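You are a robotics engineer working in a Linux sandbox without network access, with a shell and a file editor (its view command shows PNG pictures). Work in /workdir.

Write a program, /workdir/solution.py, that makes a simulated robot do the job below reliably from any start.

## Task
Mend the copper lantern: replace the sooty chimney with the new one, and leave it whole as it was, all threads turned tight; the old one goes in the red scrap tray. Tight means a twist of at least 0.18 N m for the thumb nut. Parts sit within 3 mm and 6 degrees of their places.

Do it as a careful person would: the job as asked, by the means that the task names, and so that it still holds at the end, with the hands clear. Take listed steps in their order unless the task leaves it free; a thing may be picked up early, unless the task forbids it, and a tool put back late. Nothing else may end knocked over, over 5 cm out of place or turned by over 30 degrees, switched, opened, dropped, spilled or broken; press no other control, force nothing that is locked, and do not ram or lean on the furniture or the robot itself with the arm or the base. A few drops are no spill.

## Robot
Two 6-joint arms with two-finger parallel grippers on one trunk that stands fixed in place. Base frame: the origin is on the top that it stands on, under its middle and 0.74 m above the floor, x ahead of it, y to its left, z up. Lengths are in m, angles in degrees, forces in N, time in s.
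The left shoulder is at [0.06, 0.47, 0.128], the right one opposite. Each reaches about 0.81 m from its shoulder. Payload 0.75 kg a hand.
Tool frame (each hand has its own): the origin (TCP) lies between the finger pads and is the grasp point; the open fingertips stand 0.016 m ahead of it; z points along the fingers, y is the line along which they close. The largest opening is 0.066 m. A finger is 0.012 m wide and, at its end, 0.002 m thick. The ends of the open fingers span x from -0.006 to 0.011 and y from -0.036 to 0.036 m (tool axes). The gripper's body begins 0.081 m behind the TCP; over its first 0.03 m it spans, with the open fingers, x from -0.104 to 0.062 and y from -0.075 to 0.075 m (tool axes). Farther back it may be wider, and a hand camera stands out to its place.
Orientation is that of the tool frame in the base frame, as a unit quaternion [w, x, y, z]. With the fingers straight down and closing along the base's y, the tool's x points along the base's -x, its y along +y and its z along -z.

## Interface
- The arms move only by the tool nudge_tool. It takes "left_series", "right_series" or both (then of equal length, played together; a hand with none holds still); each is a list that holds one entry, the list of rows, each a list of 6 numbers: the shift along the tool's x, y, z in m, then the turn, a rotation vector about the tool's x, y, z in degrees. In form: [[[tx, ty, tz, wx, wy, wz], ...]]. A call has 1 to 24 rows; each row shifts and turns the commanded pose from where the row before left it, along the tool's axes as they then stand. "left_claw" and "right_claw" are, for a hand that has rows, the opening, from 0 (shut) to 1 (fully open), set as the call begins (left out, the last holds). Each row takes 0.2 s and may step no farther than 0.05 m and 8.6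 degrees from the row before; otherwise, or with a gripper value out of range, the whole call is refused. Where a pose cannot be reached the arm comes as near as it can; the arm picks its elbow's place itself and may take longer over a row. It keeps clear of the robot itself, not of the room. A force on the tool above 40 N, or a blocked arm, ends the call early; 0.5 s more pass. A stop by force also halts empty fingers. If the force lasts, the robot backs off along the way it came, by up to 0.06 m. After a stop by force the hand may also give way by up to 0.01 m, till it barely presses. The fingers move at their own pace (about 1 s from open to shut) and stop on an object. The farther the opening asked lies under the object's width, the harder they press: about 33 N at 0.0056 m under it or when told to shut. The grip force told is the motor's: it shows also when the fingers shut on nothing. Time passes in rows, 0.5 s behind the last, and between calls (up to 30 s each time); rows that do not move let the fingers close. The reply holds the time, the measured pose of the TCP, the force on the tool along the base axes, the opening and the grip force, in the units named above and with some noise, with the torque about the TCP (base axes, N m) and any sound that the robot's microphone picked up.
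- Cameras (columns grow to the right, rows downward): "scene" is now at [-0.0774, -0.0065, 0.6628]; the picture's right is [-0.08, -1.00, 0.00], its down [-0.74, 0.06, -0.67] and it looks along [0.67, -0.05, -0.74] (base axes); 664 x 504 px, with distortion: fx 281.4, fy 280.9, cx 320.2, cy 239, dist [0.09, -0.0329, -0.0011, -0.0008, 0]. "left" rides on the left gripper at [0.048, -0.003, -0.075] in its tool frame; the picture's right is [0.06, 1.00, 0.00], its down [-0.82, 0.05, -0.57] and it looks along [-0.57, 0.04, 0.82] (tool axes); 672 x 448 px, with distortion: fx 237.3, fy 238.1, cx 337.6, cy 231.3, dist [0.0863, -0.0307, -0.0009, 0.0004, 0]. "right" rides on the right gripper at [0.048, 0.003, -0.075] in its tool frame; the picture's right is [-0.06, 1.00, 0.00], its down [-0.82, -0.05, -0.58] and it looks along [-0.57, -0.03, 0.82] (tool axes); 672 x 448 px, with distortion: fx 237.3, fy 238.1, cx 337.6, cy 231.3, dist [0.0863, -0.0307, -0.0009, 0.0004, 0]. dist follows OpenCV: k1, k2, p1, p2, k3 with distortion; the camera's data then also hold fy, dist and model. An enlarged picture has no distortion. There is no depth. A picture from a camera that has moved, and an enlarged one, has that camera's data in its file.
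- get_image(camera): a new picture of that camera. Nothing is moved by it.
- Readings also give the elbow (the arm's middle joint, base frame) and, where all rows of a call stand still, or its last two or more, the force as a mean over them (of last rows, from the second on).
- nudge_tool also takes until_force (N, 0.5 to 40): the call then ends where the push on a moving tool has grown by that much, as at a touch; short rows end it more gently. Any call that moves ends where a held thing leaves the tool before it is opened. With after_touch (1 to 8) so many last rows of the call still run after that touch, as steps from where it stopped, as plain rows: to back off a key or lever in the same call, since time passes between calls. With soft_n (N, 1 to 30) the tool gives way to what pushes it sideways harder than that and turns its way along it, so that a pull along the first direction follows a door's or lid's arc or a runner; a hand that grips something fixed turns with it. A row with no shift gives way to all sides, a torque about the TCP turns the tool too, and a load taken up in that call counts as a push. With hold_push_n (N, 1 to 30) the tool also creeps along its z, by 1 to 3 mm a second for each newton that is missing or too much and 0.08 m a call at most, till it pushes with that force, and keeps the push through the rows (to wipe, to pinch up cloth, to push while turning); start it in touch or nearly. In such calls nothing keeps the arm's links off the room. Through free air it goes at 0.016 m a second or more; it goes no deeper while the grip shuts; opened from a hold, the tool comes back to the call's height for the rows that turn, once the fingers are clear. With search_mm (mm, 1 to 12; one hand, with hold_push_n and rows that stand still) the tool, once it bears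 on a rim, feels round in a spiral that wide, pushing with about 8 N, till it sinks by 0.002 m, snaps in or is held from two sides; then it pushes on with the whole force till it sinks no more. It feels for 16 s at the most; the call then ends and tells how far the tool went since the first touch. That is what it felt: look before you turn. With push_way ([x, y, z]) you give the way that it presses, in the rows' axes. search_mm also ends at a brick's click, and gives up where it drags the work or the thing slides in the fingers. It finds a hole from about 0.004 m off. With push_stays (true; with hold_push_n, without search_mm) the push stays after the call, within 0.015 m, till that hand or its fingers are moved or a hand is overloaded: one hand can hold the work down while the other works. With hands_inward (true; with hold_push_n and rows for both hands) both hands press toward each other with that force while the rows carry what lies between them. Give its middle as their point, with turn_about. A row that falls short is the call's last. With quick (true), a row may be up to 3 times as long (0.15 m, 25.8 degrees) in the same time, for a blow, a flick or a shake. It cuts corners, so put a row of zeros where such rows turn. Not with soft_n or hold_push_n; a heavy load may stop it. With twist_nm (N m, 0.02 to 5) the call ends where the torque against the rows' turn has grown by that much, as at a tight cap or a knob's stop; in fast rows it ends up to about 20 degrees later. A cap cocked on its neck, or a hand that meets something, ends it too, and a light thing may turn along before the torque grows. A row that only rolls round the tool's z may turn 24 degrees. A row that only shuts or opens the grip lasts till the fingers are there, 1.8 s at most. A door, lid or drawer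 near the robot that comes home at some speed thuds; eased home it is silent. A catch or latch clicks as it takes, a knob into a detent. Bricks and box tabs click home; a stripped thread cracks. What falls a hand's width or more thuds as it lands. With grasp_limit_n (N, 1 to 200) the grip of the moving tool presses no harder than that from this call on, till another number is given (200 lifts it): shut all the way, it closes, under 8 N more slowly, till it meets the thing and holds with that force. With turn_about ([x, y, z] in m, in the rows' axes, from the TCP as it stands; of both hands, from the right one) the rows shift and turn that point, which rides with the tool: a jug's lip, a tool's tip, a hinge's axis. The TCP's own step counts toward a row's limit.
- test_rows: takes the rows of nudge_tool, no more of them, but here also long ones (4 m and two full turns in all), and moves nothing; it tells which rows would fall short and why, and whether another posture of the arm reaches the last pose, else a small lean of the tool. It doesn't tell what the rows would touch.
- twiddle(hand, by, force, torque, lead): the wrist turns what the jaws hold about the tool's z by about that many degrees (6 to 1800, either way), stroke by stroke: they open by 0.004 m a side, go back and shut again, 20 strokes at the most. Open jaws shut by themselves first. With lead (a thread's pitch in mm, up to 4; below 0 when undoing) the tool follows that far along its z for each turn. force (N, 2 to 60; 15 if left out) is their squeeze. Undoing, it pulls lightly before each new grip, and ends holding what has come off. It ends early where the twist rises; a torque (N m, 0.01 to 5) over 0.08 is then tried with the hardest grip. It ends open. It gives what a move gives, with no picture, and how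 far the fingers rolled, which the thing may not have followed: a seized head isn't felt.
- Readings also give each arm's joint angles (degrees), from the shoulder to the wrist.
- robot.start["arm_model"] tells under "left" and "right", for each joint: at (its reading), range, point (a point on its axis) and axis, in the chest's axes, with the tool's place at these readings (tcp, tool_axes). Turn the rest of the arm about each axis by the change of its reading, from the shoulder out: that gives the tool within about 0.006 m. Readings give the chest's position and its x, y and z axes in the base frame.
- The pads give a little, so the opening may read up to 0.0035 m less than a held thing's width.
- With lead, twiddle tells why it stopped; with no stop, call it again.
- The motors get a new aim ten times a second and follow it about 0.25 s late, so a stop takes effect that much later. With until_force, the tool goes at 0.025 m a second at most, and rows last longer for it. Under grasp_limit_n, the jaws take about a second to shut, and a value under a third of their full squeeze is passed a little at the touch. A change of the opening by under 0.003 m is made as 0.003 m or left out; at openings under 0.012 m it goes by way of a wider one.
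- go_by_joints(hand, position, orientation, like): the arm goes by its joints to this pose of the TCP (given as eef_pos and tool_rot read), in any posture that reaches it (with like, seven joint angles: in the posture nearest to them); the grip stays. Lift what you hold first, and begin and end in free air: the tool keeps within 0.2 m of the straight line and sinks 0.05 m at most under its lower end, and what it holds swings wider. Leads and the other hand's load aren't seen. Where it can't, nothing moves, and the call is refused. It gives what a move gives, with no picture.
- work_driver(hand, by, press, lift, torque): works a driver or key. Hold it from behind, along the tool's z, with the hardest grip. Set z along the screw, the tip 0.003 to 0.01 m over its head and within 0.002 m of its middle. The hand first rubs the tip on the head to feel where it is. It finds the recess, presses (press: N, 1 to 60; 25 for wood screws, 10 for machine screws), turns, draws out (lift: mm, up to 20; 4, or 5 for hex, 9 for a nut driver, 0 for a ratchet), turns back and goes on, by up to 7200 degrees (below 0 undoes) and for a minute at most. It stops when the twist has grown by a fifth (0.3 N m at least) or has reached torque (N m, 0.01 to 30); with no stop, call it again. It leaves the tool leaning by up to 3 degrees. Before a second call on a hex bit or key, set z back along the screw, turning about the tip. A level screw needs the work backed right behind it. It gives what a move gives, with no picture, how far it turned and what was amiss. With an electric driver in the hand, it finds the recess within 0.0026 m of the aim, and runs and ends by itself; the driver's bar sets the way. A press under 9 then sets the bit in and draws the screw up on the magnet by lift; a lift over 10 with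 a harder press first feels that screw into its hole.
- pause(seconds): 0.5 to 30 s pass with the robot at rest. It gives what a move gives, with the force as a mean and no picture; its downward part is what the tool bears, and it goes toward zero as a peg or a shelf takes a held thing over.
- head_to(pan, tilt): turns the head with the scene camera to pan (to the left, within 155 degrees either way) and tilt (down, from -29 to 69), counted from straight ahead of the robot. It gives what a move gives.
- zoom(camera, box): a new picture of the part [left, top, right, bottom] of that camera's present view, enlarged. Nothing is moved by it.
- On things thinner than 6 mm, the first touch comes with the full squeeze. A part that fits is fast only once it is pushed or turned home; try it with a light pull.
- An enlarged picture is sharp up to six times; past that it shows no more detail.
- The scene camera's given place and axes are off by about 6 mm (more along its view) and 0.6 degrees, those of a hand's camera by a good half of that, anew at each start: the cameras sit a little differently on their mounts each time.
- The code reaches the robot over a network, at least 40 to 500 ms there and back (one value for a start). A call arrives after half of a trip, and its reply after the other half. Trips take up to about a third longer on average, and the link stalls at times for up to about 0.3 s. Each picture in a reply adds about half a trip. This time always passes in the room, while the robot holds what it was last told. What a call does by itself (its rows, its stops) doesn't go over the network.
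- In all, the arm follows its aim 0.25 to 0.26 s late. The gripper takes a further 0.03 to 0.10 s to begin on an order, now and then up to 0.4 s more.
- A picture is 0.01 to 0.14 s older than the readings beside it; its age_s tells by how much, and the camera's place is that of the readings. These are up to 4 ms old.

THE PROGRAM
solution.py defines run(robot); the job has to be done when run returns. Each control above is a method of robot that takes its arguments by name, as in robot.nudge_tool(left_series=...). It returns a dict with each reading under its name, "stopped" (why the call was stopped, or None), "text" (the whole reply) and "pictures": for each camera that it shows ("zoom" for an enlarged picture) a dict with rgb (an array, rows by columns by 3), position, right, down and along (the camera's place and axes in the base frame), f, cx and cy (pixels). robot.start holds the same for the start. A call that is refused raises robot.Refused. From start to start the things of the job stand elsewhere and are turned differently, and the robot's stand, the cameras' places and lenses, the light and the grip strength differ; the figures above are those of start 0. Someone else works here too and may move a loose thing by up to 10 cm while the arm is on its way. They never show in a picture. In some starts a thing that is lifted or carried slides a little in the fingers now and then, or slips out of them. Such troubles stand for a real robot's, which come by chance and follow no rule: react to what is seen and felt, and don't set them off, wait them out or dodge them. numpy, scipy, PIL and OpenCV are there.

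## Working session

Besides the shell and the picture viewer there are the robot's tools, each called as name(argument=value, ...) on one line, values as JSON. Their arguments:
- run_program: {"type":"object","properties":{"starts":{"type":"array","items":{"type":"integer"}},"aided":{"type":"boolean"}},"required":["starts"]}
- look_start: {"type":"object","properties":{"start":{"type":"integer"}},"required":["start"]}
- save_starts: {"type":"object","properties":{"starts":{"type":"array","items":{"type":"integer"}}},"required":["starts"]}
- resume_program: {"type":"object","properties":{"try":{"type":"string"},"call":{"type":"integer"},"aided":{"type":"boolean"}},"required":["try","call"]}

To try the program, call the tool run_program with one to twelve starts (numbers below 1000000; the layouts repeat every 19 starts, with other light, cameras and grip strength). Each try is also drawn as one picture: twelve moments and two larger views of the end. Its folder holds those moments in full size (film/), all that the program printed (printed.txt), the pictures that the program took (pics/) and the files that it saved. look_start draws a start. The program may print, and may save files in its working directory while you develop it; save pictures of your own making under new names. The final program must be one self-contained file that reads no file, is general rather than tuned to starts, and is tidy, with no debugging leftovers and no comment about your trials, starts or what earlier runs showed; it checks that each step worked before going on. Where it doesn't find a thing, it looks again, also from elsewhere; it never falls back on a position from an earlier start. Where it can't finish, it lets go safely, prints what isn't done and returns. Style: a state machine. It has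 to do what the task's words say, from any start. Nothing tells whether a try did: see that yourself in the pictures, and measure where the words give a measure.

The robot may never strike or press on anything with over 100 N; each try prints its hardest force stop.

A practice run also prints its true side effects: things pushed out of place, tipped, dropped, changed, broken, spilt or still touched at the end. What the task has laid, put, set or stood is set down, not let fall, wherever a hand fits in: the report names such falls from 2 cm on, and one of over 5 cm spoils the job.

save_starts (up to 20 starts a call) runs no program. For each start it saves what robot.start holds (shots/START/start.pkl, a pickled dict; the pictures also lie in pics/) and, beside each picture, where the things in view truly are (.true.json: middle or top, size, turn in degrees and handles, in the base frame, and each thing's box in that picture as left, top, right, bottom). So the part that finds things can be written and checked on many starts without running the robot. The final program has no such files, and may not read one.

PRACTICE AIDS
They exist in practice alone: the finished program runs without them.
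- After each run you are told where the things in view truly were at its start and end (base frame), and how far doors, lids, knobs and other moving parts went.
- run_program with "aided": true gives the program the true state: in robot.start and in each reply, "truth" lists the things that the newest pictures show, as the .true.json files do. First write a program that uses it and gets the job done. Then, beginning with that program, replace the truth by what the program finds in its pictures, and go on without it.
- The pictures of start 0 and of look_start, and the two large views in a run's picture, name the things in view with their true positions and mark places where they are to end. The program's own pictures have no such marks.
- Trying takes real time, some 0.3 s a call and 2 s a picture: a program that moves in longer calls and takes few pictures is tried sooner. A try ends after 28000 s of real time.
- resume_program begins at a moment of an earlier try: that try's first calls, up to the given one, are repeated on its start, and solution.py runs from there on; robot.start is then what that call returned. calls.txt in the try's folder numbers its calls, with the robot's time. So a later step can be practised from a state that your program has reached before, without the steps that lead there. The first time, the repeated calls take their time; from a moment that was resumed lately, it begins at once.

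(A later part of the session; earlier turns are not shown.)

```bash
cd /workdir && cat src/a_geom.py src/b_shapes.py src/c_vision.py
```

```text
"""Mends the copper lantern: takes it apart, scraps the sooty chimney, fits the new one and builds it up again."""
from collections import Counter
from enum import Enum, auto

import cv2
import numpy as np
from scipy.spatial import ConvexHull, cKDTree
from scipy.spatial.transform import Rotation

MM = 0.001
DEG = np.pi / 180
UP = np.array([0.0, 0.0, 1.0])
FLAT = np.array([1.0, 1.0, 0.0])


# ----------------------------------------------------------------------------
# Poses (4 x 4 matrices; m and radians)
# ----------------------------------------------------------------------------

def rot(vector):
    return cv2.Rodrigues(np.array(vector, float))[0]


def rotvec(matrix):
    return Rotation.from_matrix(matrix[:3, :3]).as_rotvec()


def pose(place=(0, 0, 0), axes=None):
    T = np.eye(4)
    T[:3, 3] = place
    if axes is not None:
        T[:3, :3] = axes[:3, :3]
    return T


def inv(T):
    return pose(-T[:3, :3].T @ T[:3, 3], T[:3, :3].T)


def apply(T, points):
    return np.asarray(points, float) @ T[:3, :3].T + T[:3, 3]


def shifted(T, by):
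    return pose(T[:3, 3] + by, T)


def norm(vector):
    return float(np.linalg.norm(vector))


def unit(vectors):
    return vectors / np.maximum(np.linalg.norm(vectors, axis=-1, keepdims=True), 1e-12)


def wrap(angle, period=2 * np.pi):
    return (angle + period / 2) % period - period / 2


def bearing(vector):
    return float(np.arctan2(vector[1], vector[0]))


def tilt(T):
    return float(np.arccos(np.clip(T[2, 2], -1, 1)))


def upright(place, yaw=0.0):
    return pose(place, rot(UP * yaw))


def fingers_down(yaw, lean=0.0):
    """Tool axes with the camera facing along yaw and the fingers leaning that way from straight down."""
    return rot(UP * yaw) @ rot([0, -lean, 0]) @ np.diag([-1.0, 1.0, -1.0])


def gap(start, end):
    """The shift and the turn, in the base's axes, that lead from one pose to another."""
    return np.r_[end[:3, 3] - start[:3, 3], rotvec(end[:3, :3] @ start[:3, :3].T)]


def between(start, end, share):
    way = share * gap(start, end)
    return pose(start[:3, 3] + way[:3], rot(way[3:]) @ start[:3, :3])


def grid(length, width, pitch):
    """Level points all over a rectangle around the origin."""
    xs, ys = (np.linspace(-size / 2, size / 2, round(size / pitch) + 1) for size in (length, width))
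    return np.array([[x, y, 0.0] for x in xs for y in ys])
from a_geom import *
# ----------------------------------------------------------------------------
# Shapes of the things (mm; each has its origin in the middle of its underside)
# ----------------------------------------------------------------------------

FAR = 0.04


def circle(radius, z, x=0.0, sides=32):
    a = np.arange(sides) * 2 * np.pi / sides
    return np.stack([x + radius * np.cos(a), radius * np.sin(a), np.full(sides, float(z))], 1)


def oblong(length, width, radius, z):
    corners = circle(radius / np.cos(np.pi / 16), z, sides=16) @ rot(UP * np.pi / 16)
    return corners + np.sign(corners) * [length / 2 - radius, width / 2 - radius, 0]


def rim(radius, z, x=0.0, sides=32):
    points = circle(radius, z, x, sides)
    return np.vstack([points, points[:1]]), UP


def lathe(profile, x=0.0, sides=32):
    return np.vstack([circle(radius, z, x, sides) for radius, z in profile])


def block(length, width, bottom, top, x=0.0, y=0.0):
    return np.array([[x + i * length / 2, y + j * width / 2, z] for i in (-1, 1) for j in (-1, 1) for z in (bottom, top)])


def hoop(radius, wire, z):
    section = circle(wire, 0, radius, 10)
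    cuts = [section @ rot([0, k * np.pi / 6, 0]).T + [0, 0, z] for k in range(13)]
    return [np.vstack(pair) for pair in zip(cuts, cuts[1:])]


class Shape:
    """Convex solids, lines on their faces (each with its face's normal), and masks: solids without useful edges."""

    def __init__(self, solids, lines=(), masks=(), crease=40):
        self.solids = [points * MM for points in (*solids, *masks)]
        self.hulls, edges = [], []
        for k, points in enumerate(self.solids):
            hull = ConvexHull(points)
            middle = hull.points.mean(0)
            planes = hull.equations[np.unique(hull.equations.round(5), axis=0, return_index=True)[1]]
            self.hulls.append((middle, np.linalg.norm(hull.points - middle, axis=1).max(), planes))
            for i, neighbours in enumerate(hull.neighbors):
                for j in neighbours[neighbours > i]:
                    n0, n1 = hull.equations[i, :3], hull.equations[j, :3]
                    if n0 @ n1 < 0.99999:
                        a, b = np.intersect1d(hull.simplices[i], hull.simplices[j])
                        shown = k < len(solids)
                        edges.append((hull.points[a], hull.points[b], n0 * shown, n1 * shown, n0 @ n1 < np.cos(crease * DEG)))
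        for points, normal in lines:
            edges += [(a * MM, b * MM, normal, normal, True) for a, b in zip(points, points[1:])]
        self.a, self.b, self.n0, self.n1, self.sharp = (np.array(column) for column in zip(*edges))
        points = np.vstack([np.linspace(a, b, int(norm(b - a) / (5 * MM)) + 2) for a, b in zip(self.a, self.b)])
        points = points[np.argsort(-np.linalg.norm(points - points.mean(0), axis=1))]
        self.top = points[:, 2].max()
        self.middle = (points.min(0) + points.max(0)) / 2
        self.radius = np.linalg.norm(points - self.middle, axis=1).max()
        self.points = points[np.unique((points / (5 * MM)).round(), axis=0, return_index=True)[1]]

    def distance(self, points):
        """How far, at least, the nearest of these points lies outside the shape."""
        least = FAR
        for middle, radius, planes in self.hulls:
            near = points[np.linalg.norm(points - middle, axis=1) < radius + least]
            if len(near):
                least = min(least, (near @ planes[:, :3].T + planes[:, 3]).max(1).min())
        return least

    def outline(self, eye):
        """The ends of the edges that show from eye (in the shape's frame)."""
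        front0 = np.einsum("ij,ij->i", self.n0, eye - self.a) > 0
        front1 = np.einsum("ij,ij->i", self.n1, eye - self.a) > 0
        shown = (front0 != front1) | (self.sharp & front0)
        return self.a[shown], self.b[shown]

    def hides(self, eye, points, grow):
        """Which of the points lie behind this shape, grown by that much."""
        hidden = np.zeros(len(points), bool)
        rays = points - eye
        ways = unit(rays)
        for middle, radius, planes in self.hulls:
            near = np.flatnonzero(np.linalg.norm(np.cross(ways, middle - eye), axis=1) < radius + 2 * abs(grow))
            height = planes[:, :3] @ eye + planes[:, 3] - grow
            rate = rays[near] @ planes[:, :3].T
            at = -height / np.where(np.abs(rate) < 1e-12, 1e-12, rate)
            enters = np.where(rate < 0, at, 0).max(1, initial=0)
            leaves = np.where(rate >= 0, at, 1).min(1, initial=1)
            hidden[near[enters < leaves]] = True
        return hidden


ROD_X = 50
FOOT = Shape([lathe([(65, 0), (66, 4), (62.7, 30), (58.1, 38)], sides=48), lathe([(22.2, 38), (22.2, 48)])]
             + [lathe([(2.7, 38), (2.87, 176.8), (2.2, 178)], x, 16) for x in (-ROD_X, ROD_X)],
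             [rim(17.7, 48)], [lathe([(7, 38), (7, 48), (3, 58)], sides=8)], crease=45)
CHIMNEY = Shape([lathe([(15.85, 0), (15.85, 72)])], [rim(12.7, 72)])
GLOBE = Shape([lathe([(28.4, 0), (28.4, 90)])], [rim(24, 90)])
COWL = Shape([lathe([(29.5, 6), (29.5, 9), (21.9, 11.9)], sides=40),
              lathe([(21.9, 11.9), (22, 29.3), (19, 37), (3, 40)], sides=40)], [], [lathe([(22.5, 0), (22.5, 6)], sides=16)])
YOKE = Shape([np.vstack([block(124, 19.9, 0.5, 4.5), block(123, 18.9, 0, 5)])],
             [rim(3.6, 5, x, 20) for x in (-ROD_X, ROD_X)], hoop(12.5, 3.3, 20), crease=60)
NUT = Shape([lathe([(6.5, 0), (6.5, 5)], sides=12), lathe([(13, 5), (13, 15)], sides=12)], [rim(3.2, 15, sides=12)])

FINGER_EDGE = np.array([[12.7, 10.9, -5], [8.4, 1.6, 16], [8.4, -0.15, 16], [-1.5, -0.15, 16], [-16.6, 4.2, -26]])
FINGER_BODY = [np.vstack([FINGER_EDGE, [[-1.5, 1.6, 16], [16, 3, -20], [16, 18, -20], [-28, 7, -58], [-28, 36, -58], [16, 7, -58], [16, 36, -58]]]),
               np.array([[x, y, z] for x, z in ((16, -20), (25, -28), (31, -42), (30, -66), (0, -66)) for y in (4, 36)], float)]
FINGER_EDGES = {side: Shape([], [(FINGER_EDGE * [1, side, 1], np.array([1.0, 0, 0]))]) for side in (-1, 1)}
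FINGERS = {side: Shape([points * [1, side, 1] for points in FINGER_BODY]) for side in (-1, 1)}
PALM = Shape([block(72, 150, -111, -81), block(104, 56, -135, -81, -52), block(30, 28, -110, -66, 47), block(70, 66, -225, -111)])
FOREARM = Shape([block(50, 56, 0, 320), block(72, 48, 190, 270, 11)])
TRAY_WALL = [oblong(130 - 2 * inset, 100 - 2 * inset, 10.5 - inset, z) for inset, z in ((0, 3), (0, 24), (2.6, 24.5), (2.6, 3))]
TRAY = Shape([np.vstack([oblong(125, 95, 8, 0), TRAY_WALL[0]])], [(np.vstack([ring, ring[:1]]), UP) for ring in TRAY_WALL[1:3]],
             [np.vstack([ring[[k - 1, k]] for ring in TRAY_WALL]) for k in range(16)], crease=120)
MAST = Shape([lathe([(55, 0), (55, 60)], sides=12), lathe([(35, 60), (35, 600)], sides=8)])
ARM_BASE = Shape([lathe([(125, 0), (125, 25)], sides=8), lathe([(80, 25), (80, 80), (50, 170)], sides=8)])
BOARD_SIZE = np.array([620, 330]) * MM
BOARD = Shape([block(*BOARD_SIZE / MM, -1, 0)])
from b_shapes import *
# ----------------------------------------------------------------------------
# Seeing: shapes are fitted to the edges in a picture
# ----------------------------------------------------------------------------

class View:
    """A picture without distortion, and the pose of its camera (x right, y down, z along)."""

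    def __init__(self, picture):
        rgb = np.ascontiguousarray(picture["rgb"], np.uint8)
        self.f, self.centre = float(picture["f"]), np.array([picture["cx"], picture["cy"]], float)
        if picture.get("dist") is not None:
            lens = np.array([[self.f, 0, self.centre[0]], [0, picture["fy"], self.centre[1]], [0, 0, 1]])
            plain = lens.copy()
            plain[1, 1] = self.f
            rgb = cv2.undistort(rgb, lens, np.array(picture["dist"], float), None, plain)
        axes = np.array([picture["right"], picture["down"], picture["along"]], float).T
        self.pose = pose(picture["position"], Rotation.from_matrix(axes).as_matrix())
        self.rgb = rgb
        self.size = np.array(rgb.shape[1::-1])
        level = np.log(cv2.GaussianBlur(rgb.astype(np.float32), (0, 0), 0.9) + 20)
        r, g, b = cv2.split(level)
        self.tones = cv2.merge([(r + g + b) / 3, 1.5 * (r - g), (r + g) / 2 - b])

    def project(self, points):
        local = apply(inv(self.pose), points)
        return self.f * local[..., :2] / np.maximum(local[..., 2:], 1e-4) + self.centre

    def on_level(self, pixels, z):
        """Where the rays through these pixels meet the level plane at height z."""
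        flat = (np.asarray(pixels, float) - self.centre) / self.f
        rays = np.concatenate([flat, np.ones(flat.shape[:-1] + (1,))], -1) @ self.pose[:3, :3].T
        return self.pose[:3, 3] + rays * (z - self.pose[2, 3]) / np.minimum(rays[..., 2:], -1e-3)

    def shows(self, points, border=4):
        pixels = self.project(points)
        return np.all((pixels > border) & (pixels < self.size - 1 - border), -1)

    def tone_at(self, points):
        columns, rows = self.project(points[self.shows(points)]).astype(int).T
        return np.median(self.tones[rows, columns], 0)

    def silhouette(self, things):
        mask = np.zeros(self.size[::-1], np.uint8)
        for shape, T in things:
            for points in shape.solids:
                pixels = np.clip(self.project(apply(T, points)), -9999, 9999).round().astype(np.int32)
                cv2.fillConvexPoly(mask, cv2.convexHull(pixels), 1)
        return mask

    def match(self, likeness, shape, T):
        """Slides a shape on its level to where likeness is high within its silhouette and low around it."""
        inside = cv2.morphologyEx(self.silhouette([(shape, T)]), cv2.MORPH_OPEN, np.ones((3, 3)))
        if not inside.any():
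            return 0.0, T
        reach = int(np.sqrt(inside.sum()) / 2) + 2
        around = cv2.dilate(inside, np.ones((reach | 1, reach | 1))) - inside
        x, y, w, h = cv2.boundingRect(around | inside)
        template = (inside / inside.sum() - around / max(around.sum(), 1))[y:y + h, x:x + w].astype(np.float32)
        window = np.pad(likeness, reach)[y:y + h + 2 * reach, x:x + w + 2 * reach]
        _, score, _, corner = cv2.minMaxLoc(cv2.matchTemplate(window, template, cv2.TM_CCORR))
        place = self.on_level(self.project(T[:3, 3]) + corner - reach, T[2, 3])
        return score, pose(place, T)

    def edge_points(self, things, others=(), spacing=5.0):
        """Points on the visible edges of things, a list of (shape, pose), with the edges' directions."""
        eye = self.pose[:3, 3]
        points, ways = [], []
        for shape, T in things:
            a, b = (apply(T, ends) for ends in shape.outline(apply(inv(T), eye)))
            length = np.minimum(np.linalg.norm(self.project(a) - self.project(b), axis=1), 1500)
            total = np.cumsum(length)
            marks = np.arange(spacing / 2, total[-1] if len(total) else 0, spacing)
            k = np.searchsorted(total, marks)
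            points.append(b[k] + (a[k] - b[k]) * ((total[k] - marks) / length[k])[:, None])
            ways.append(unit(b[k] - a[k]))
        points, ways = np.vstack(points), np.vstack(ways)
        keep = self.shows(points)
        points, ways = points[keep], ways[keep]
        for group, grow in ((things, -0.1 * MM), (others, 0.7 * MM)):
            for shape, T in group:
                keep = ~shape.hides(apply(inv(T), eye), apply(inv(T), points), grow)
                points, ways = points[keep], ways[keep]
        return points, ways

    def normals(self, points, ways):
        pixels = self.project(points)
        along = unit(self.project(points + 0.1 * MM * ways) - pixels)
        return pixels, along[:, ::-1] * [1, -1]

    def steps_across(self, pixels, normals, reach):
        """For each pixel, the offsets along its normal and the strengths of the tone steps there."""
        offsets = np.arange(-reach - 2, reach + 3, dtype=float)
        grid = pixels[:, None] + normals[:, None] * offsets[None, :, None]
        side = (normals[:, ::-1] * [1, -1])[:, None]
        tones = sum(cv2.remap(self.tones, (grid + k * side).astype(np.float32), None, cv2.INTER_LINEAR,
                              borderMode=cv2.BORDER_REPLICATE) for k in (-2, 0, 2)) / 3
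        slope = np.linalg.norm(tones[:, 2:] - tones[:, :-2], axis=2) / 2
        before, here, after = slope[:, :-2], slope[:, 1:-1], slope[:, 2:]
        peak = (here >= before) & (here > after) & (here > 0.012)
        fine = np.clip(0.5 * (before - after) / np.minimum(before - 2 * here + after, -1e-9), -0.5, 0.5)
        return offsets[2:-2] + fine, np.where(peak, here / (here + 0.03), 0)

    def best_shifts(self, pixels, normals, reach, count):
        """The shifts in the picture, up to reach pixels, that lay these edge pixels best on the picture's edges."""
        scale = int(np.clip(reach // 20, 2, 4))
        small = cv2.resize(self.tones, None, fx=1 / scale, fy=1 / scale, interpolation=cv2.INTER_AREA)
        gx, gy = cv2.Sobel(small, -1, 1, 0, scale=1 / 8), cv2.Sobel(small, -1, 0, 1, scale=1 / 8)
        xx, yy, xy = (gx * gx).sum(2), (gy * gy).sum(2), (gx * gy).sum(2)
        field = cv2.GaussianBlur(cv2.merge([xx - yy, 2 * xy]) / (xx + yy + 0.03 ** 2)[..., None], (0, 0), 1.0)
        r = int(reach // scale) + 1
        field = np.pad(field, ((r, r), (r, r), (0, 0)))
        score = np.zeros((2 * r + 1, 2 * r + 1), np.float32)
        cells = np.clip(((pixels + 0.5) // scale).astype(int), 0, np.array(small.shape[1::-1]) - 1)
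        for (u, v), (nx, ny) in zip(cells, normals):
            patch = field[v:v + 2 * r + 1, u:u + 2 * r + 1]
            score += patch[..., 0] * (nx * nx - ny * ny) + patch[..., 1] * (2 * nx * ny)
        peaks = np.argwhere(score >= cv2.dilate(score, np.ones((5, 5))))
        peaks = peaks[np.argsort(-score[peaks[:, 0], peaks[:, 1]])[:count]]
        return (peaks[:, ::-1] - r) * float(scale)

    def refine(self, things, others, frame, spread, move, widths):
        """Improves move, a shift and turn of things in the axes of frame; gives it with the share of edges met."""
        share, count = 0.0, 0
        for width in widths:
            M = frame @ pose(move[:3], rot(move[3:])) @ inv(frame)
            points, ways = self.edge_points([(shape, M @ T) for shape, T in things], others)
            count = len(points)
            if count < 12:
                return move, 0.0, count
            pixels, normals = self.normals(points, ways)
            offsets, strength = self.steps_across(pixels, normals, int(2.5 * width + 1))
            rate = self.rates(apply(inv(M @ frame), points), frame, move)
            rate = np.einsum("ik,ikj->ij", normals, rate)
            step = np.zeros(6)
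            for sigma in width * np.array([1.0, 0.85, 0.7, 0.6]):
                likely = strength * np.exp(-0.5 * ((offsets - (rate @ step)[:, None]) / sigma) ** 2)
                total = likely.sum(1) + 1e-9
                aim = (likely * offsets).sum(1) / total
                weight = total / (total + 0.15) / (2 * sigma) ** 2
                normal = rate.T @ (rate * weight[:, None]) + np.diag(spread ** -2.0)
                step = np.linalg.solve(normal, rate.T @ (weight * aim) - move * spread ** -2.0)
            move = move + step
            miss = (offsets - (rate @ step)[:, None]) / 1.5
            share = float((np.minimum(strength / 0.45, 1) * np.exp(-0.5 * miss ** 2)).max(1).mean())
        return move, share, count

    def rates(self, local, frame, move):
        """How the pixels of these points change with each of the six numbers of move."""
        def pixels(m):
            return self.project(apply(frame @ pose(m[:3], rot(m[3:])), local))
        now = pixels(move)
        return np.stack([(pixels(move + 1e-5 * e) - now) / 1e-5 for e in np.eye(6)], -1)

    def fit(self, things, others, frame, spread, search=0.0, guesses=3):
        """Moves things as one body onto the picture's edges.

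        spread is how far they may shift along (m) and turn about (rad) the axes of frame; search is how far
        off (m) they may be across the view. Gives the motion and the share of their edges that were found.
        """
        spread = np.maximum(np.array(spread, float), 1e-6)
        starts = [np.zeros(6)]
        points, ways = self.edge_points(things, others)
        if len(points) < 12:
            return np.eye(4), 0.0
        if search:
            depth = np.median(apply(inv(self.pose), points)[:, 2])
            rate = self.rates(apply(inv(frame), points), frame, starts[0]).reshape(-1, 6)
            normal = rate.T @ rate / len(points) + np.diag(spread ** -2.0) * 25
            for shift in self.best_shifts(*self.normals(points, ways), min(search * self.f / depth, 250), guesses):
                if norm(shift) > 4:
                    starts.append(np.linalg.solve(normal, rate.T @ np.tile(shift, len(points)) / len(points)))
        tries = [self.refine(things, others, frame, spread, move, (7, 4, 2.5, 1.6)) for move in starts]
        move = max(tries, key=lambda t: t[1] * min(1.0, 1.5 * t[2] / len(points)))[0]
        move, share, _ = self.refine(things, others, frame, spread, move, (2.0, 1.3, 1.1))
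        return frame @ pose(move[:3], rot(move[3:])) @ inv(frame), share


class Camera:
    def __init__(self, robot, name):
        self.robot, self.name = robot, name
        self.lens, self.error = View(robot.start["pictures"][name]), np.zeros(3)

    def picture(self, points, margin, lens=None):
        """An enlarged picture that takes in these points."""
        lens = lens or self.lens
        points = np.vstack([points + margin * way for way in np.vstack([np.eye(3), -np.eye(3)])])
        pixels = (lens.project(points) - lens.centre) * 1.04 + lens.centre
        middle = (pixels.min(0) + pixels.max(0)) / 2
        low = np.clip(np.minimum(pixels.min(0), middle - [60, 40]), [70, 0], lens.size - [190, 80])
        high = np.clip(pixels.max(0), low + [120, 80], lens.size - [70, 0])
        view = View(self.robot.zoom(camera=self.name, box=[int(x) for x in (*low, *high)])["pictures"]["zoom"])
        view.pose = shifted(view.pose, self.error)
        return view
```

```bash
cd /workdir && cat ov.sh tr.sh ins.sh tw.sh lg.sh; cat dev/h.py; cat full.py; ls runs | tail -8
```

```text
#!/bin/bash
# overview of a run
/workdir/lg.sh $1 | grep -E "^(KEEP|=====|PICK|PLACE|SLIDE|MISSES|[A-Z_]+:|Not done|The lantern|Assert|Trace)" | sed -E 's/ cpu [0-9]+//; s/===== //; s/KEEP /#/; s/\.[0-9]?( |\]|$)/\1/g; s/thumb //; s/ lean 0//' | tr '\n' ';' | sed 's/;#/\n#/g'; echo
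#!/bin/bash
# troubles of all starts of a run
for d in /workdir/runs/$1*; do n=$(basename $d); echo "== $n"; /workdir/ov.sh $n | grep -E "[A-Z_]+: |Not done|Assert|Trace|mended" | cut -c1-${2:-330}; done
#!/bin/bash
# looks within a step: run from to
/workdir/lg.sh $1 | sed -n "/^KEEP $2\$/,/^KEEP/p" | grep -E "look|fit|true|^ #" | awk '/^ #/{c=$1; i=index($0," F "); F=substr($0,i+3); sub(/ Tz.*/,"",F); next} /fit/{f=$2; s=s" "$4} /look/{print c, f, s, $0, F; s=""}' | sed -E 's/look lantern//; s/ 10\.\]/]/; s/ dq \[[^]]*\]//; s/  */ /g' | cut -c1-170
#!/bin/bash
/workdir/lg.sh $1 | grep -E "twist 6 " | awk '{printf "%s ", $3*1000}'; /workdir/lg.sh $1 | sed -n '/^TIGHTEN/,$p' | grep -E "twist|look th|TIGHTEN|left the|shut" | awk '{ if ($1=="twist") printf "%s%s ", ($2==8?"*":""),$3*1000; else if ($0 ~ /shut/) printf "\n "; else print "\n" $0 }' | grep -vE '^$|====='
#!/bin/bash
cat /workdir/runs/$(cd /workdir/runs; ls -d $1* | head -1)/dbg.txt | tr -s ' ' | sed 's/\[ /[/g; s/ \]/]/g'
"""Dev harness: traces hands, saves overlays, checkpoints."""
import sys,pickle,time,traceback; sys.path[:0]=['/workdir/src','/workdir/dev']
from g_job import *
import c_vision
from rec import Rec
from PIL import Image
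np.set_printoptions(suppress=True,linewidth=200,precision=1)
LIMIT=float(open('/workdir/dev/limit').read())
S=dict(k=0,fits=[],views=None,robot=None)
def f6(g): return np.r_[g[:3]/MM,g[3:]/DEG].round(1)
def wrapm(cls,name,after=None,before=None):
    f=getattr(cls,name)
    def g(self,*a,**k):
        if before: before(self,*a,**k)
        r=None
        try: r=f(self,*a,**k); return r
        finally:
            if after: after(self,r,*a,**k)
    setattr(cls,name,g)
def sent(A,r,aims,opening=None,**o):
    assert A.reply['time']<S.setdefault('t0',A.reply['time'])+LIMIT,'time limit'
    R=A.reply; who=[f.name for f in traceback.extract_stack() if f.name not in('g','sent','follow','inch')][-2:]
    ex=[l for l in R['text'].split('\n') if not l.startswith(('left_','right_','time','chest','head','right joints','left joints'))]
    print(f"  #{S['robot'].n} {R['time']} {A.name[0]} {'/'.join(who)} {len(aims)}",(A.tool[:3,3]/MM).round(1),'lag',((A.joints-A.aim)/DEG).round(1),'F',A.force,'Tz',A.torque[2],'w',round(A.width/MM,1),*ex)
def fitted(v,r,things,others,frame,spread,search=0,*a,**k):
    if r is not None: S['fits'].append((v,v.pose.copy(),things,others,frame,spread,search,r))
def flush(tag):
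    F=S['fits']; S['fits']=[]
    if not F: return
    v=F[-1][0]; im=v.rgb.copy(); keep=v.pose; best={}
    for f in F:
        key=tuple(id(t[0]) for t in f[2])
        if f[0] is v and (key not in best or f[-1][1]>best[key][-1][1]): best[key]=f
    rec=[]
    for (_,P,things,others,frame,spread,search,(M,sh)),col in zip(best.values(),[(0,255,0),(0,255,255),(255,0,255)]*3):
        v.pose=P; p,_=v.edge_points([(s,M@T) for s,T in things],others,spacing=5)
        for u in np.round(v.project(p)).astype(int): im[u[1],u[0]]=col
        tag+=f' {sh:.2f}'; print('      fit',S['k'],len(p),round(sh,2),f6(gap(frame,M@frame)))
        nm=lambda L:[(NAMES.get(id(s)),T) for s,T in L]
        rec.append(dict(pose=P,things=nm(things),others=nm(others),frame=frame,spread=spread,search=search,M=M,share=sh))
    v.pose=keep
    cv2.putText(im,f"{S['k']} {tag}",(3,14),0,0.5,(255,255,0),1)
    Image.fromarray(im).save(f"o{S['k']:03d}.jpg",quality=92,subsampling=0)
    pickle.dump(dict(k=S['k'],tag=tag,call=S['robot'].n,png=cv2.imencode('.png',v.rgb)[1],f=v.f,centre=v.centre,fits=rec),S['views']); S['views'].flush()
    S['k']+=1
def looked(A,r,part,*a,**k):
    flush(part.name); t=getattr(S['robot'],'last',{}).get('truth')
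    if t:
        p=A.held or part; L=[x for x in (t['things'] if isinstance(t,dict) else t) if 'centre' in x]; c=apply(p.pose,p.shape.middle)
        M=sorted([x for x in L if p.name in x['name'] and 'leaf' not in x['name']],key=lambda x:norm(c-x['centre']))[:1]+[x for x in L if x['name']=='lantern foot' and p is not A.world.foot]
        print('      true',*[(np.array(x['centre'])/MM).astype(int) for x in M])
    print('    look',part.name,(part.pose[:3,3]/MM).round(1),round(bearing(part.pose[:3,0])/DEG,1),'dq',(A.chain.offsets[1:]/DEG).round(1),
      *(['held',(A.held.local[:3,3]/MM).round(1),(A.held.local[:2,2]/DEG).round(1),'to seat',f6(gap(A.held.seat,inv(A.world.foot.pose)@A.held.pose))[:3]] if A.held else []),*(['local',f6(gap(part.seat,part.local))[:3],round(tilt(part.local)/DEG,1)] if part.base is A.world.foot else []))
import b_shapes
NAMES={id(v):k for k,v in vars(b_shapes).items() if isinstance(v,Shape)}
for k in(-1,1): NAMES[id(FINGERS[k])]=f'FINGERS[{k}]'; NAMES[id(FINGER_EDGES[k])]=f'FINGER_EDGES[{k}]'
wrapm(Arm,'send',sent); wrapm(View,'fit',fitted); wrapm(Hand,'look',looked)
wrapm(Hand,'calibrate',lambda A,r:(flush('calib'),print('calib',f6(gap(A.given,A.mount)))))
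def t0(*a,**k): S['t']=time.process_time()
wrapm(Hand,'travel',lambda A,r,*a,**k:print('    travel',round(time.process_time()-S['t'],1),'s'),t0)
wrapm(Hand,'pick',None,lambda A,p,y,l:print('PICK',p.name,(p.pose[:3,3]/MM).round(),'yaw',round(wrap(bearing((p.pose@p.grasp(y,0))[:3,0])+np.pi-A.outward(p.pose))/DEG),'lean',round(l/DEG)))
wrapm(Hand,'place',None,lambda A,g,y,b=None:print('PLACE',A.held.name,(g[:3,3]/MM).round(),b and b.name,'yaw',round(wrap(bearing(((b.pose@g) if b else g)[:3,0])+y-A.outward((b.pose@g) if b else g))/DEG)))
for n in('pull','push'): wrapm(Hand,n,None,lambda A,g:print('SLIDE',(A.world.foot.pose[:3,3]/MM).round(),'to',(g[:3,3]/MM).round()))
for n in('unscrew','run_down','tighten'):
    if hasattr(Hand,n): wrapm(Hand,n,None,lambda A,p,*a,n=n:print(n.upper(),round(p.seat[0,3]/MM)))
wrapm(Search,'find',lambda s,r,p:(flush('find '+p.name),print('FIND',p.name,r,(p.pose[:3,3]/MM).round() if r else '',round(tilt(p.pose)/DEG) if r else '')))
wrapm(Camera,'picture',None,lambda *a:flush('-'))
class P(pickle.Pickler):
    def persistent_id(s,o):
        if o is S['robot']: return 'robot'
        if isinstance(o,Shape): return NAMES[id(o)]
class U(pickle.Unpickler):
    def persistent_load(s,n): return S['robot'] if n=='robot' else eval(n)
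View.__getstate__=lambda v:{k:x for k,x in vars(v).items() if k not in('rgb','tones')}
def keep(obj):
    n=S['robot'].n; P(open(f'{n}.st','wb')).dump(obj); print('KEEP',n)
def begin(robot,state=None):
    S['robot']=robot=Rec(robot); sys.stdout=open('dbg.txt','w',buffering=1); S['views']=open('views.pkl','wb'); S['k']=0; S.pop('t0',0); S['rec']=0
    if not state: return robot,None
    robot.n=int(state.split('/')[1])
    return robot,U(open(f'/workdir/runs/{state}.st','rb')).load()
def from_truth(W,robot):
    T={t['name']:t for t in (robot.start['truth']['things'] if isinstance(robot.start['truth'],dict) else robot.start['truth'])}
    for p,n in ((W.foot,'brass yoke'),(W.new,'new chimney'),(W.tray,'scrap')): p.put(upright([*T[n].get('centre',T[n].get('top'))[:2],.01],T[n]['yaw']*DEG))
def snap(R,part,tag='snap'):
    g=R.world.group(part)
    v=R.picture(np.vstack([apply(p.pose,p.shape.points) for p in g]),10*MM)
    v.fit([(p.shape,p.pose) for p in g],R.world.shapes(g)+R.fingers(R.tool,R.width),pose(apply(part.pose,part.shape.middle)),[6*MM]*3+[1*DEG]*3,10*MM); flush(tag+' '+part.name)

def entered(J):
    flush('-')
    if S['robot'] is not None and S.get('views'): keep(J)
wrapm(Job,'decide',lambda J,r:print('=====',r and r.name,J.hand.reply['time'],'cpu',round(time.process_time())),entered)
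for n in('survey','recover','give_up'): wrapm(Job,n,None,lambda J,n=n:print('=====',n,J.hand.reply['time']))
def counted(J):
    S['rec']=S.get('rec',0)+1; assert S['rec']<8,'too many troubles'
wrapm(Job,'recover',None,counted)
wrapm(Search,'misses',lambda s,r,p:r and print('MISSES',p.name))
wrapm(Hand,'turn_nut',lambda A,r,n,a,firm=False:r is not None and print('    twist',round(a/DEG),round(r,3),'h',round(A.above_seat(n)/MM,2)))
def resume(robot):
    import glob
    t=robot.start['time']
    if t<1: robot,_=begin(robot); return robot,Job(robot)
    C=[]
    for f in sorted(glob.glob('/workdir/runs/*/*.st'),reverse=True):
        try: r=U(open(f,'rb')).load().hand.reply
        except Exception: continue
        C.append((max(abs(r['time']-t)-8,0)+300*norm(np.subtract(r['right_eef_pos'],robot.start['right_eef_pos'])),f[14:-3]))
    m,name=min(C,key=lambda c:round(c[0],2)); print('resumed',name,round(m,2))
    robot,J=begin(robot,name)
    for p,q in zip(J.world.parts,World().parts): vars(p).update({k:v for k,v in vars(q).items() if k not in('base','local','doubted')})
    for k,v in dict(ready=True,regrip=False,drags={},tightened=[],troubles=Counter()).items(): vars(J).setdefault(k,v)
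    vars(J.hand).setdefault('free_twists',[])
    return robot,J
import sys; sys.path[:0]=['/workdir/dev']
from h import *
def run(robot):
    robot,J=resume(robot)
    try: J.run(State.DECIDE if J.ready else State.PREPARE)
    except Exception: flush('end'); print(traceback.format_exc()[-1500:])
031_start8
032_start27
032_start29
032_start39
032_start47
032_start57
032_start61
032_start63
```

```bash
cd /workdir && ./ov.sh 032_start57 | cut -c1-200 | head -70
```

```text
survey 8
#15;DRAW_NEAR 21;SLIDE [286 -32 10] to [236 -67 10];survey 64
#51;TAKE_OFF 87;PICK nut [279 -45 183] yaw 5
#135;SET_ASIDE 229;PLACE nut [326 -220 10] None yaw 0
#151;TAKE_OFF 251;PICK nut [202 -105 183] yaw 1
#228;SET_ASIDE 387;PLACE nut [105 -173 10] None yaw 0
#243;TAKE_OFF 408;PICK yoke [242 -75 172] yaw -28
#267;SET_ASIDE 440;PLACE yoke [199 -264 10] None yaw 0
#282;TAKE_OFF 462;PICK cowl [238 -75 132] yaw 2
#303;SET_ASIDE 488;PLACE cowl [398 -144 10] None yaw 0
#320;TAKE_OFF 509;PICK globe [239 -76 48] yaw -8
#337;SET_ASIDE 532;PLACE globe [273 -274 10] None yaw 0
#353;SCRAP 552;PICK sooty chimney [239 -75 48] yaw 2
#371;SCRAP 578;PLACE sooty chimney [116 -246 10] None yaw 0
#386;PUT_ON 598;PICK new chimney [371 55 10] yaw 1 lean 20
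#400;MISSES globe;PUT_ON 619;PLACE new chimney [273 -274 10] None yaw 0
#417;PUT_ON 642;PICK new chimney [272 -274 10] yaw -1
#428;PUT_ON 658;PLACE new chimney [0 0 38] lantern yaw 2
#456;SCRAP 691;PICK sooty chimney [116 -247 10] yaw -70 lean 75
#469;SCRAP 715;PLACE sooty chimney [-23 10 4] scrap tray yaw 25
#490;PUT_ON 752;PUT_ON: there is no way to set the globe aside;recover 752;survey 758
#509;MISSES globe;PUT_ON 779;PUT_ON: there is no way to set the globe aside;recover 779;survey 787
#528;PUT_ON 802;PUT_ON: there is no way to set the globe aside;recover 802;survey 808
#546;PUT_ON 823;PUT_ON: there is no way to set the globe aside;recover 823;survey 829
#564;PUT_ON 844;PUT_ON: there is no way to set the globe aside;give_up 844;Not done: the globe is not in its place; the cowl is not in its place; the yoke is not in its place; the nut is not in its pl
```

```bash
cd /workdir && ./lg.sh 032_start57 | sed -n '/^KEEP 400/,/^KEEP 417/p' | cut -c1-190 | head -50; cat mont.py
```

```text
KEEP 400
MISSES globe
 fit 69 174 0.52 [-1.1 -0.3 -0. -0. 0. -1.7]
FIND globe True [284. 196. 28.] 90
===== PUT_ON 619.9 cpu 92
PLACE new chimney [273. -274. 10.] None yaw 0
 #403 625.8 r travel/sweep 5 [412.4 7.9 171.3] lag [0.5 2.1 1.4 -0.5 -0.1 0.3] F [-1.5 1.1 -4.8] Tz -0.11 w 31.1
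 #404 629.3 r travel/sweep 14 [273.6 -273.1 144.4] lag [0.7 0.7 0.2 -0.7 -0.1 0.] F [2.4 3.1 1.1] Tz 0.01 w 31.1
 #405 630.8 r travel/sweep 4 [273.9 -274.5 94.1] lag [0.4 0.1 0. -0.8 0.1 0.5] F [0. 1.6 1.9] Tz 0.01 w 31.1
 travel 2.5 s
 #407 632.1 r place/creep 2 [273.4 -275. 92.] lag [-0.4 0.1 -0.1 -1. 0.2 0.7] F [1.5 0.3 2.] Tz -0.03 w 31.1
 #408 633.2 r place/creep 2 [271.4 -273.9 89.1] lag [-0.2 0.2 -0.1 -0.7 0.3 0.7] F [0.8 0.3 2.5] Tz -0.07 w 31.1
 #409 634.3 r place/creep 2 [272.5 -274. 85.9] lag [0.5 0.5 -0.3 -0.5 0.4 0.3] F [-0.3 2.4 2.7] Tz -0.03 w 31.1
 #410 635.4 r place/creep 2 [273. -275.5 83.1] lag [0.5 0.4 -0.1 -1.2 0.2 0.4] F [0.8 0.5 3.5] Tz 0.07 w 31.1
 #411 636.5 r place/creep 2 [272.2 -275. 80.5] lag [-0.2 0.2 0.1 -1.2 -0.1 0.8] F [0.9 -0.5 2.1] Tz 0.02 w 31.1
 #412 637.5 r place/creep 2 [272.8 -275. 80.6] lag [0.1 -0.2 -0. -0.5 0.2 0.1] F [-2.2 -0.8 7.4] Tz -0.06 w 31.1
 #413 638.6 r place/creep 2 [273.6 -273.9 80.7] lag [-0.4 -0.3 -0.2 -0.8 0.1 0.4] F [-0.6 -2.1 10.1] Tz -0.05 w 31.1
 #414 639.7 r let_go/relax 2 [273.3 -274. 81.1] lag [0.1 0.8 0.4 -1. 0.1 0.5] F [1.2 1.9 -2.] Tz 0.05 w 31.1
 #415 640.9 r release/relax 2 [273.2 -274.1 81.2] lag [0.1 0.9 0.4 -1. 0.1 0.5] F [1.1 -0.2 -2.7] Tz 0.05 w 43.0
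 #416 642.6 r release/glide 5 [264.7 -281.6 112.2] lag [0.3 0.8 1.2 -0.5 -0.3 0.3] F [0. 0.3 -3.5] Tz -0.03 w 43.0
 fit 70 289 0.91 [0.1 0.5 -0.1 0.3 -0.6 -0.1]
 fit 71 295 0.88 [-0. -0. 0. 0. -0. 0.]
 true [276 -277 46] [243 -79 100]
 look new chimney [272.3 -273.9 10.] -18.0 dq [-0.1 0.1 2.6 0. -1.3]
KEEP 417
import sys
from PIL import Image, ImageDraw
import os
# usage: mont.py cols scale flip files...
if os.path.exists("/workdir/v/a.png"): os.remove("/workdir/v/a.png")
cols=int(sys.argv[1]); sc=float(sys.argv[2]); flip=int(sys.argv[3]); F=sys.argv[4:]
I=[Image.open(f).convert('RGB') for f in F]
I=[i.rotate(180) if flip and i.size==(672,448) else i for i in I]
I=[i.resize((int(i.width*sc),int(i.height*sc)),Image.LANCZOS) for i in I]
w=max(i.width for i in I); h=max(i.height for i in I)
W=Image.new('RGB',(w*cols,h*((len(I)+cols-1)//cols)))
for k,i in enumerate(I):
    ImageDraw.Draw(i).text((3,3),os.path.basename(F[k])[:-4],fill=(255,255,0)); W.paste(i,(w*(k%cols),h*(k//cols)))
W.save('/workdir/v/a.png')
```

```bash
cd /workdir && ls runs/032_start57/pics | awk 'NR>=60 && NR<=100' | tr '\n' ' '; grep -n "^40[0-3]\b" runs/032_start57/calls.txt | cut -c1-200
```

```text
126_zoom.png 132_zoom.json 132_zoom.png 139_zoom.json 139_zoom.png 146_zoom.json 146_zoom.png 148_zoom.json 148_zoom.png 151_zoom.json 151_zoom.png 162_zoom.json 162_zoom.png 164_zoom.json 164_zoom.png 169_zoom.json 169_zoom.png 181_zoom.json 181_zoom.png 182_zoom.json 182_zoom.png 186_zoom.json 186_zoom.png 189_zoom.json 189_zoom.png 191_zoom.json 191_zoom.png 199_zoom.json 199_zoom.png 206_zoom.json 206_zoom.png 213_zoom.json 213_zoom.png 219_zoom.json 219_zoom.png 225_zoom.json 225_zoom.png 232_zoom.json 232_zoom.png 238_zoom.json 238_zoom.png 400:400 619.9 s nudge_tool
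401:401 620.1 s zoom
402:402 620.8 s zoom
403:403 625.8 s nudge_tool
```

```bash
cd /workdir && ls runs/032_start57/pics | grep -E "^(39|40)[0-9]_.*png" | tr '\n' ' '; python mont.py 2 1 0 runs/032_start57/pics/401_zoom.png runs/032_start57/o069.jpg
```

```text
397_zoom.png 398_zoom.png 403_zoom.png 405_zoom.png Traceback (most recent call last):
  File "/workdir/mont.py", line 7, in <module>
    I=[Image.open(f).convert('RGB') for f in F]
       ~~~~~~~~~~^^^
    fp = builtins.open(filename, "rb")
FileNotFoundError: [Errno 2] No such file or directory: 'runs/032_start57/pics/401_zoom.png'
```

View /workdir/v/a.png

```text
The path /workdir/v/a.png does not exist. Please provide a valid path.
```

```bash
cd /workdir && python mont.py 2 1 0 runs/032_start57/pics/403_zoom.png runs/032_start57/o069.jpg runs/032_start57/pics/397_zoom.png runs/032_start57/pics/398_zoom.png
```

```text
(no output)
```

View /workdir/v/a.png

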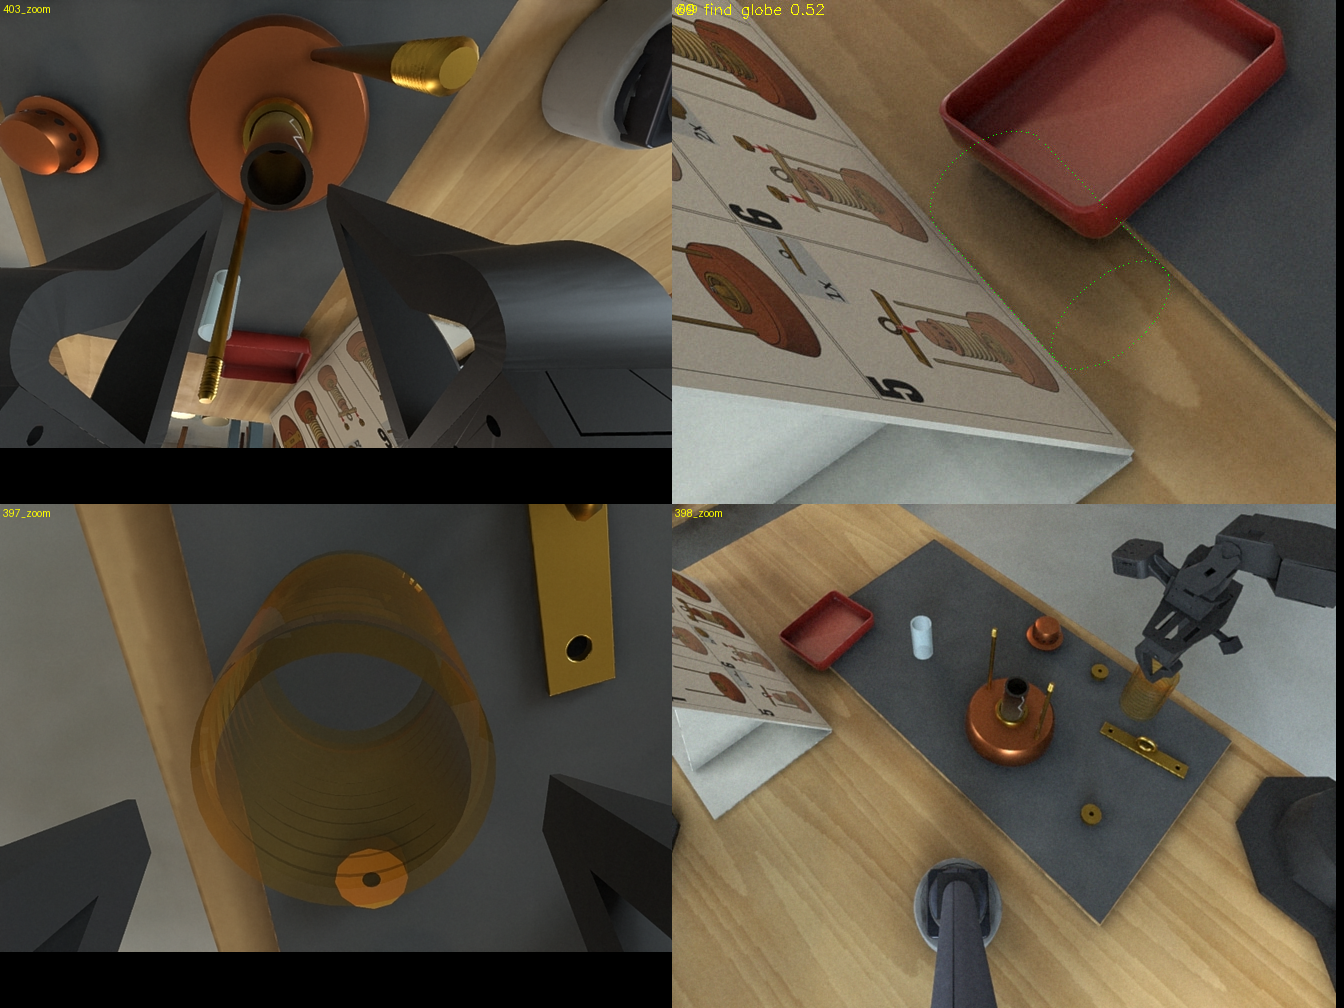

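```bash
cd /workdir && for d in runs/03[0-2]* runs/02[5-9]*; do [ -f $d/dbg.txt ] && tr -s ' ' < $d/dbg.txt | awk -v d=$(basename $d) '/^ fit/{s=$4; k=$2} /^FIND/{ if ($0 ~ /globe|sooty|cowl|yoke|nut/) print d, k, s, $0}' ; done | sed 's/FIND //; s/_start/ /; s/\[ /[/; s/\. / /g' | grep -E "globe|sooty" | cut -c1-70 | head -60
```

```text
030 0 79 0.47 globe True [395 -206 38.] 90
030 0 89 0.48 globe True [396 -207 38.] 90
030 0 100 0.4 globe False 
030 0 110 0.72 globe True [408 -144 10.] 0
030 0 121 0.47 globe True [394 -206 38.] 90
030 12 69 0.37 globe False 
030 12 76 0.71 globe True [353 -181 10.] 0
030 12 86 0.77 globe True [353 -181 10.] 0
030 12 95 0.71 globe True [353 -181 10.] 0
030 12 105 0.75 globe True [353 -181 10.] 0
030 12 114 0.72 globe True [353 -181 10.] 0
030 12 124 0.66 globe True [358 -183 10.] 0
030 12 137 0.71 globe True [353 -181 10.] 0
030 12 147 0.65 globe True [358 -183 10.] 0
030 12 160 0.71 globe True [353 -181 10.] 0
030 12 169 0.72 globe True [353 -181 10.] 0
030 12 178 0.72 globe True [353 -181 10.] 0
030 4 66 0.93 globe False 
030 4 73 0.6 globe True [357 -179 10.] 0
030 4 87 0.6 globe True [357 -179 10.] 0
030 4 94 0.6 globe True [357 -179 10.] 0
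030 4 104 0.77 globe True [362 -181 10.] 0
030 4 108 0.89 sooty chimney False 
030 4 116 0.59 globe True [357 -179 10.] 0
030 4 130 0.2 sooty chimney False 
030 4 131 0.59 globe True [357 -179 10.] 0
030 4 139 0.59 globe True [357 -179 10.] 0
030 4 152 0.88 sooty chimney False 
030 4 153 0.6 globe True [357 -179 10.] 0
031 0 74 0.74 globe True [271 -278 10.] 0
031 0 84 0.8 sooty chimney True [110 -241 10.] 0
031 0 86 0.75 globe True [271 -278 10.] 0
031 12 152 0.87 sooty chimney True [549 52 14.] 0
031 4 67 0.63 globe True [373 -177 38.] 90
031 4 70 0.61 globe True [357 -172 10.] 0
031 4 75 0.62 globe True [357 -172 10.] 0
031 4 85 0.85 sooty chimney True [249 -270 10.] 0
031 4 86 0.62 globe True [358 -172 10.] 0
031 4 100 0.49 globe True [321 -162 10.] 0
031 4 103 0.61 globe True [360 -174 10.] 0
032 27 146 0.88 sooty chimney True [425 118 14.] 0
032 27 151 0.88 sooty chimney True [426 118 14.] 0
032 29 119 0.84 sooty chimney True [496 -28 14.] 0
032 29 124 0.85 sooty chimney True [496 -28 14.] 0
032 29 129 0.85 sooty chimney True [496 -28 14.] 0
032 29 134 0.85 sooty chimney True [496 -28 14.] 0
032 29 139 0.85 sooty chimney True [496 -28 14.] 0
032 39 65 0.7 sooty chimney True [111 -264 10.] 0
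032 39 66 0.56 globe True [13 -212 10.] 0
032 39 76 0.7 sooty chimney True [111 -263 10.] 0
032 39 77 0.57 globe True [13 -212 10.] 0
032 39 115 0.8 sooty chimney True [492 -7 14.] 0
032 39 169 0.81 sooty chimney True [491 -9 14.] 0
032 47 144 0.84 sooty chimney True [326 121 14.] 0
032 57 69 0.52 globe True [284 196 28.] 90
032 57 84 0.87 sooty chimney True [417 183 14.] 0
032 57 85 0.5 globe True [263 176 28.] 90
032 57 92 0.54 globe True [259 172 38.] 90
032 57 95 0.68 sooty chimney True [405 178 26.] 90
032 57 96 0.54 globe True [290 201 28.] 90
```

```bash
cd /workdir && ./ov.sh 032_start61 | cut -c1-220 | sed -n '14,60p'
```

```text
#392;SCRAP 614;PLACE sooty chimney [150 -213 10] None yaw 20
#407;PUT_ON 634;PICK new chimney [389 74 10] yaw 1 lean 25
#423;PUT_ON 659;PLACE new chimney [287 -262 10] None yaw 0
#439;PUT_ON 681;PICK new chimney [288 -262 10] yaw 3
#453;PUT_ON 701;PLACE new chimney [0 0 38] lantern yaw 12
#485;SCRAP 739;PICK sooty chimney [151 -215 10] yaw -70 lean 55
#497;MISSES cowl;SCRAP 761;PLACE sooty chimney [-23 -10 4] scrap tray yaw -3
#518;PUT_ON 791;PICK globe [372 -178 10] yaw -3
#529;PUT_ON 808;PLACE globe [0 0 38] lantern yaw 2
#555;PUT_ON 840;PICK cowl [243 -305 10] yaw -2
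#566;PUT_ON 857;PLACE cowl [0 0 122] lantern yaw 2
#592;PUT_ON 889;PICK yoke [414 -70 10] yaw 0
#608;PUT_ON 913;PLACE yoke [0 0 162] lantern yaw -18
#840;TAKE_OFF 1169;PICK yoke [244 -66 173] yaw -20
#858;PUT_ON 1193;PLACE yoke [0 0 162] lantern yaw -20;PUT_ON: the yoke does not go into its place;recover 1578;survey 1583;PLACE yoke [213 -211 10] None yaw 0;survey 1609
#1247;DRAW_NEAR 1627;SLIDE [270 -36 10] to [245 -71 10];survey 1670
#1285;PUT_ON 1689;PICK yoke [212 -213 10] yaw -1 lean 5
#1296;PUT_ON 1707;PLACE yoke [0 0 162] lantern yaw -76
#1327;PUT_ON 1746;PICK nut [109 -163 10] yaw -1
#1340;PUT_ON 1769;PLACE nut [-50 0 167] lantern yaw 109;PUT_ON: the nut is not where it was;recover 1826;survey 1832;SURVEY: the lantern is not where it was;recover 1851;survey 1857;SURVEY: the lantern is not where it wa
```

```bash
cd /workdir && cat dev/rec.py dev/dv.py; ls dev; cat runs/032_start57/pics/398_zoom.json | head -c 600; ls runs/032_start57 | grep -v -E "^o[0-9]|\.st$"; df -h /workdir | tail -1
```

```text
import time, pickle, glob, os, numpy as np
class Rec:
    """Dev proxy: logs each call and reply (pictures by their order in pics/)."""
    def __init__(s,robot):
        s._r=robot; s.start=robot.start; s.Refused=robot.Refused; s._f=open('log.pkl','wb'); s.n=0; s.npic=0
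        s._log('start',{},robot.start)
    def _log(s,name,kw,r):
        d=dict(r); d['pictures']={c:{k:v for k,v in p.items() if k!='rgb'} for c,p in r.get('pictures',{}).items()}
        pickle.dump((name,kw,d),s._f); s._f.flush()
    def __getattr__(s,name):
        def f(**kw):
            s.n+=1
            t=time.time(); r=getattr(s._r,name)(**kw); r['real']=time.time()-t; s._log(name,kw,r); s.last=r; return r
        return f
def load(run):
    from PIL import Image
    L=[]; f=open(run+'/log.pkl','rb')
    while True:
        try: L.append(pickle.load(f))
        except EOFError: break
    files=sorted((p for p in glob.glob(run+'/pics/*.png') if not os.path.basename(p).startswith('000')),key=lambda p:int(os.path.basename(p).split('_')[0]))
    pics=[]; last=L[0][2]
    for name,kw,d in L[1:]:
        if 'time' in d: last=d
        for c,p in d['pictures'].items():
            p=dict(p); p['cam']=kw['camera']; p['read']=last; p['truth']=d.get('truth'); pics.append(p)
    files=files[len(files)-len(pics):]
    for p,fn in zip(pics,files): p['file']=fn; p['rgb']=np.array(Image.open(fn).convert('RGB'))
    return L,pics
def log(run):
    L=[]; f=open(glob.glob(f'/workdir/runs/{run}*')[0]+'/log.pkl','rb')
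    while True:
        try: L.append(pickle.load(f))
        except EOFError: return L
import sys; sys.path[:0]=['/workdir/src','/workdir/dev']
from c_vision import *
import rec,time
from PIL import Image, ImageDraw
np.set_printoptions(suppress=True,linewidth=200,precision=2)
def rd(d,h):
    q=d[h+'_tool_rot']; return pose(d[h+'_eef_pos'],Rotation.from_quat([q[1],q[2],q[3],q[0]]).as_matrix())
def draw(v,things,others=(),text='',img=None,col=(0,255,0)):
    im=v.rgb.copy() if img is None else img
    p,_=v.edge_points(things,others,spacing=4)
    for u in np.round(v.project(p)).astype(int): im[u[1],u[0]]=col
    if text: cv2.putText(im,text,(3,14),0,0.5,(255,255,0),1)
    return im
def sheet(ims,cols=2,sc=1,fn='/workdir/v/a.png'):
    ims=[cv2.resize(i,None,fx=sc,fy=sc,interpolation=cv2.INTER_AREA) if sc!=1 else i for i in ims]
    h=max(i.shape[0] for i in ims); w=max(i.shape[1] for i in ims)
    W=np.zeros((h*((len(ims)+cols-1)//cols),w*cols,3),np.uint8)
    for k,i in enumerate(ims): W[h*(k//cols):h*(k//cols)+i.shape[0],w*(k%cols):w*(k%cols)+i.shape[1]]=i
    Image.fromarray(W).save(fn)
import pickle,glob
def views(run):
    run=glob.glob(f'/workdir/runs/{run}*')[0]; f=open(run+'/views.pkl','rb'); V={}
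    while True:
        try: d=pickle.load(f)
        except Exception: return V
        V[d['k']]=d
def mk(d,i=-1,moved=True):
    F=d['fits'][i]; P=inv(F['M'])@F['pose'] if moved else F['pose']
    return View(dict(rgb=cv2.imdecode(d['png'],1),f=d['f'],cx=d['centre'][0],cy=d['centre'][1],position=P[:3,3],right=P[:3,0],down=P[:3,1],along=P[:3,2]))
__pycache__
bundle.py
dv.py
ed.py
exp.py
fit_all.py
fit_chim.py
fit_foot.py
fit_tray.py
h.py
ident.py
kin.py
limit
mk.py
mock.py
plot.py
rec.py
slide_test.py
sv.py
{"position": [-0.0845, -0.0, 0.6529], "right": [-0.0001, -1.0, 0.0], "down": [-0.8186, 0.0001, -0.5744], "along": [0.5744, 0.0, -0.8186], "f": 486.1, "cx": 276.9, "cy": 150.4, "age_s": 0.113}calls.txt
dbg.txt
film
film.png
log.pkl
pics
printed.txt
solution.py
views.pkl
/dev/vda        252G  4.7G   77G   6% /
```

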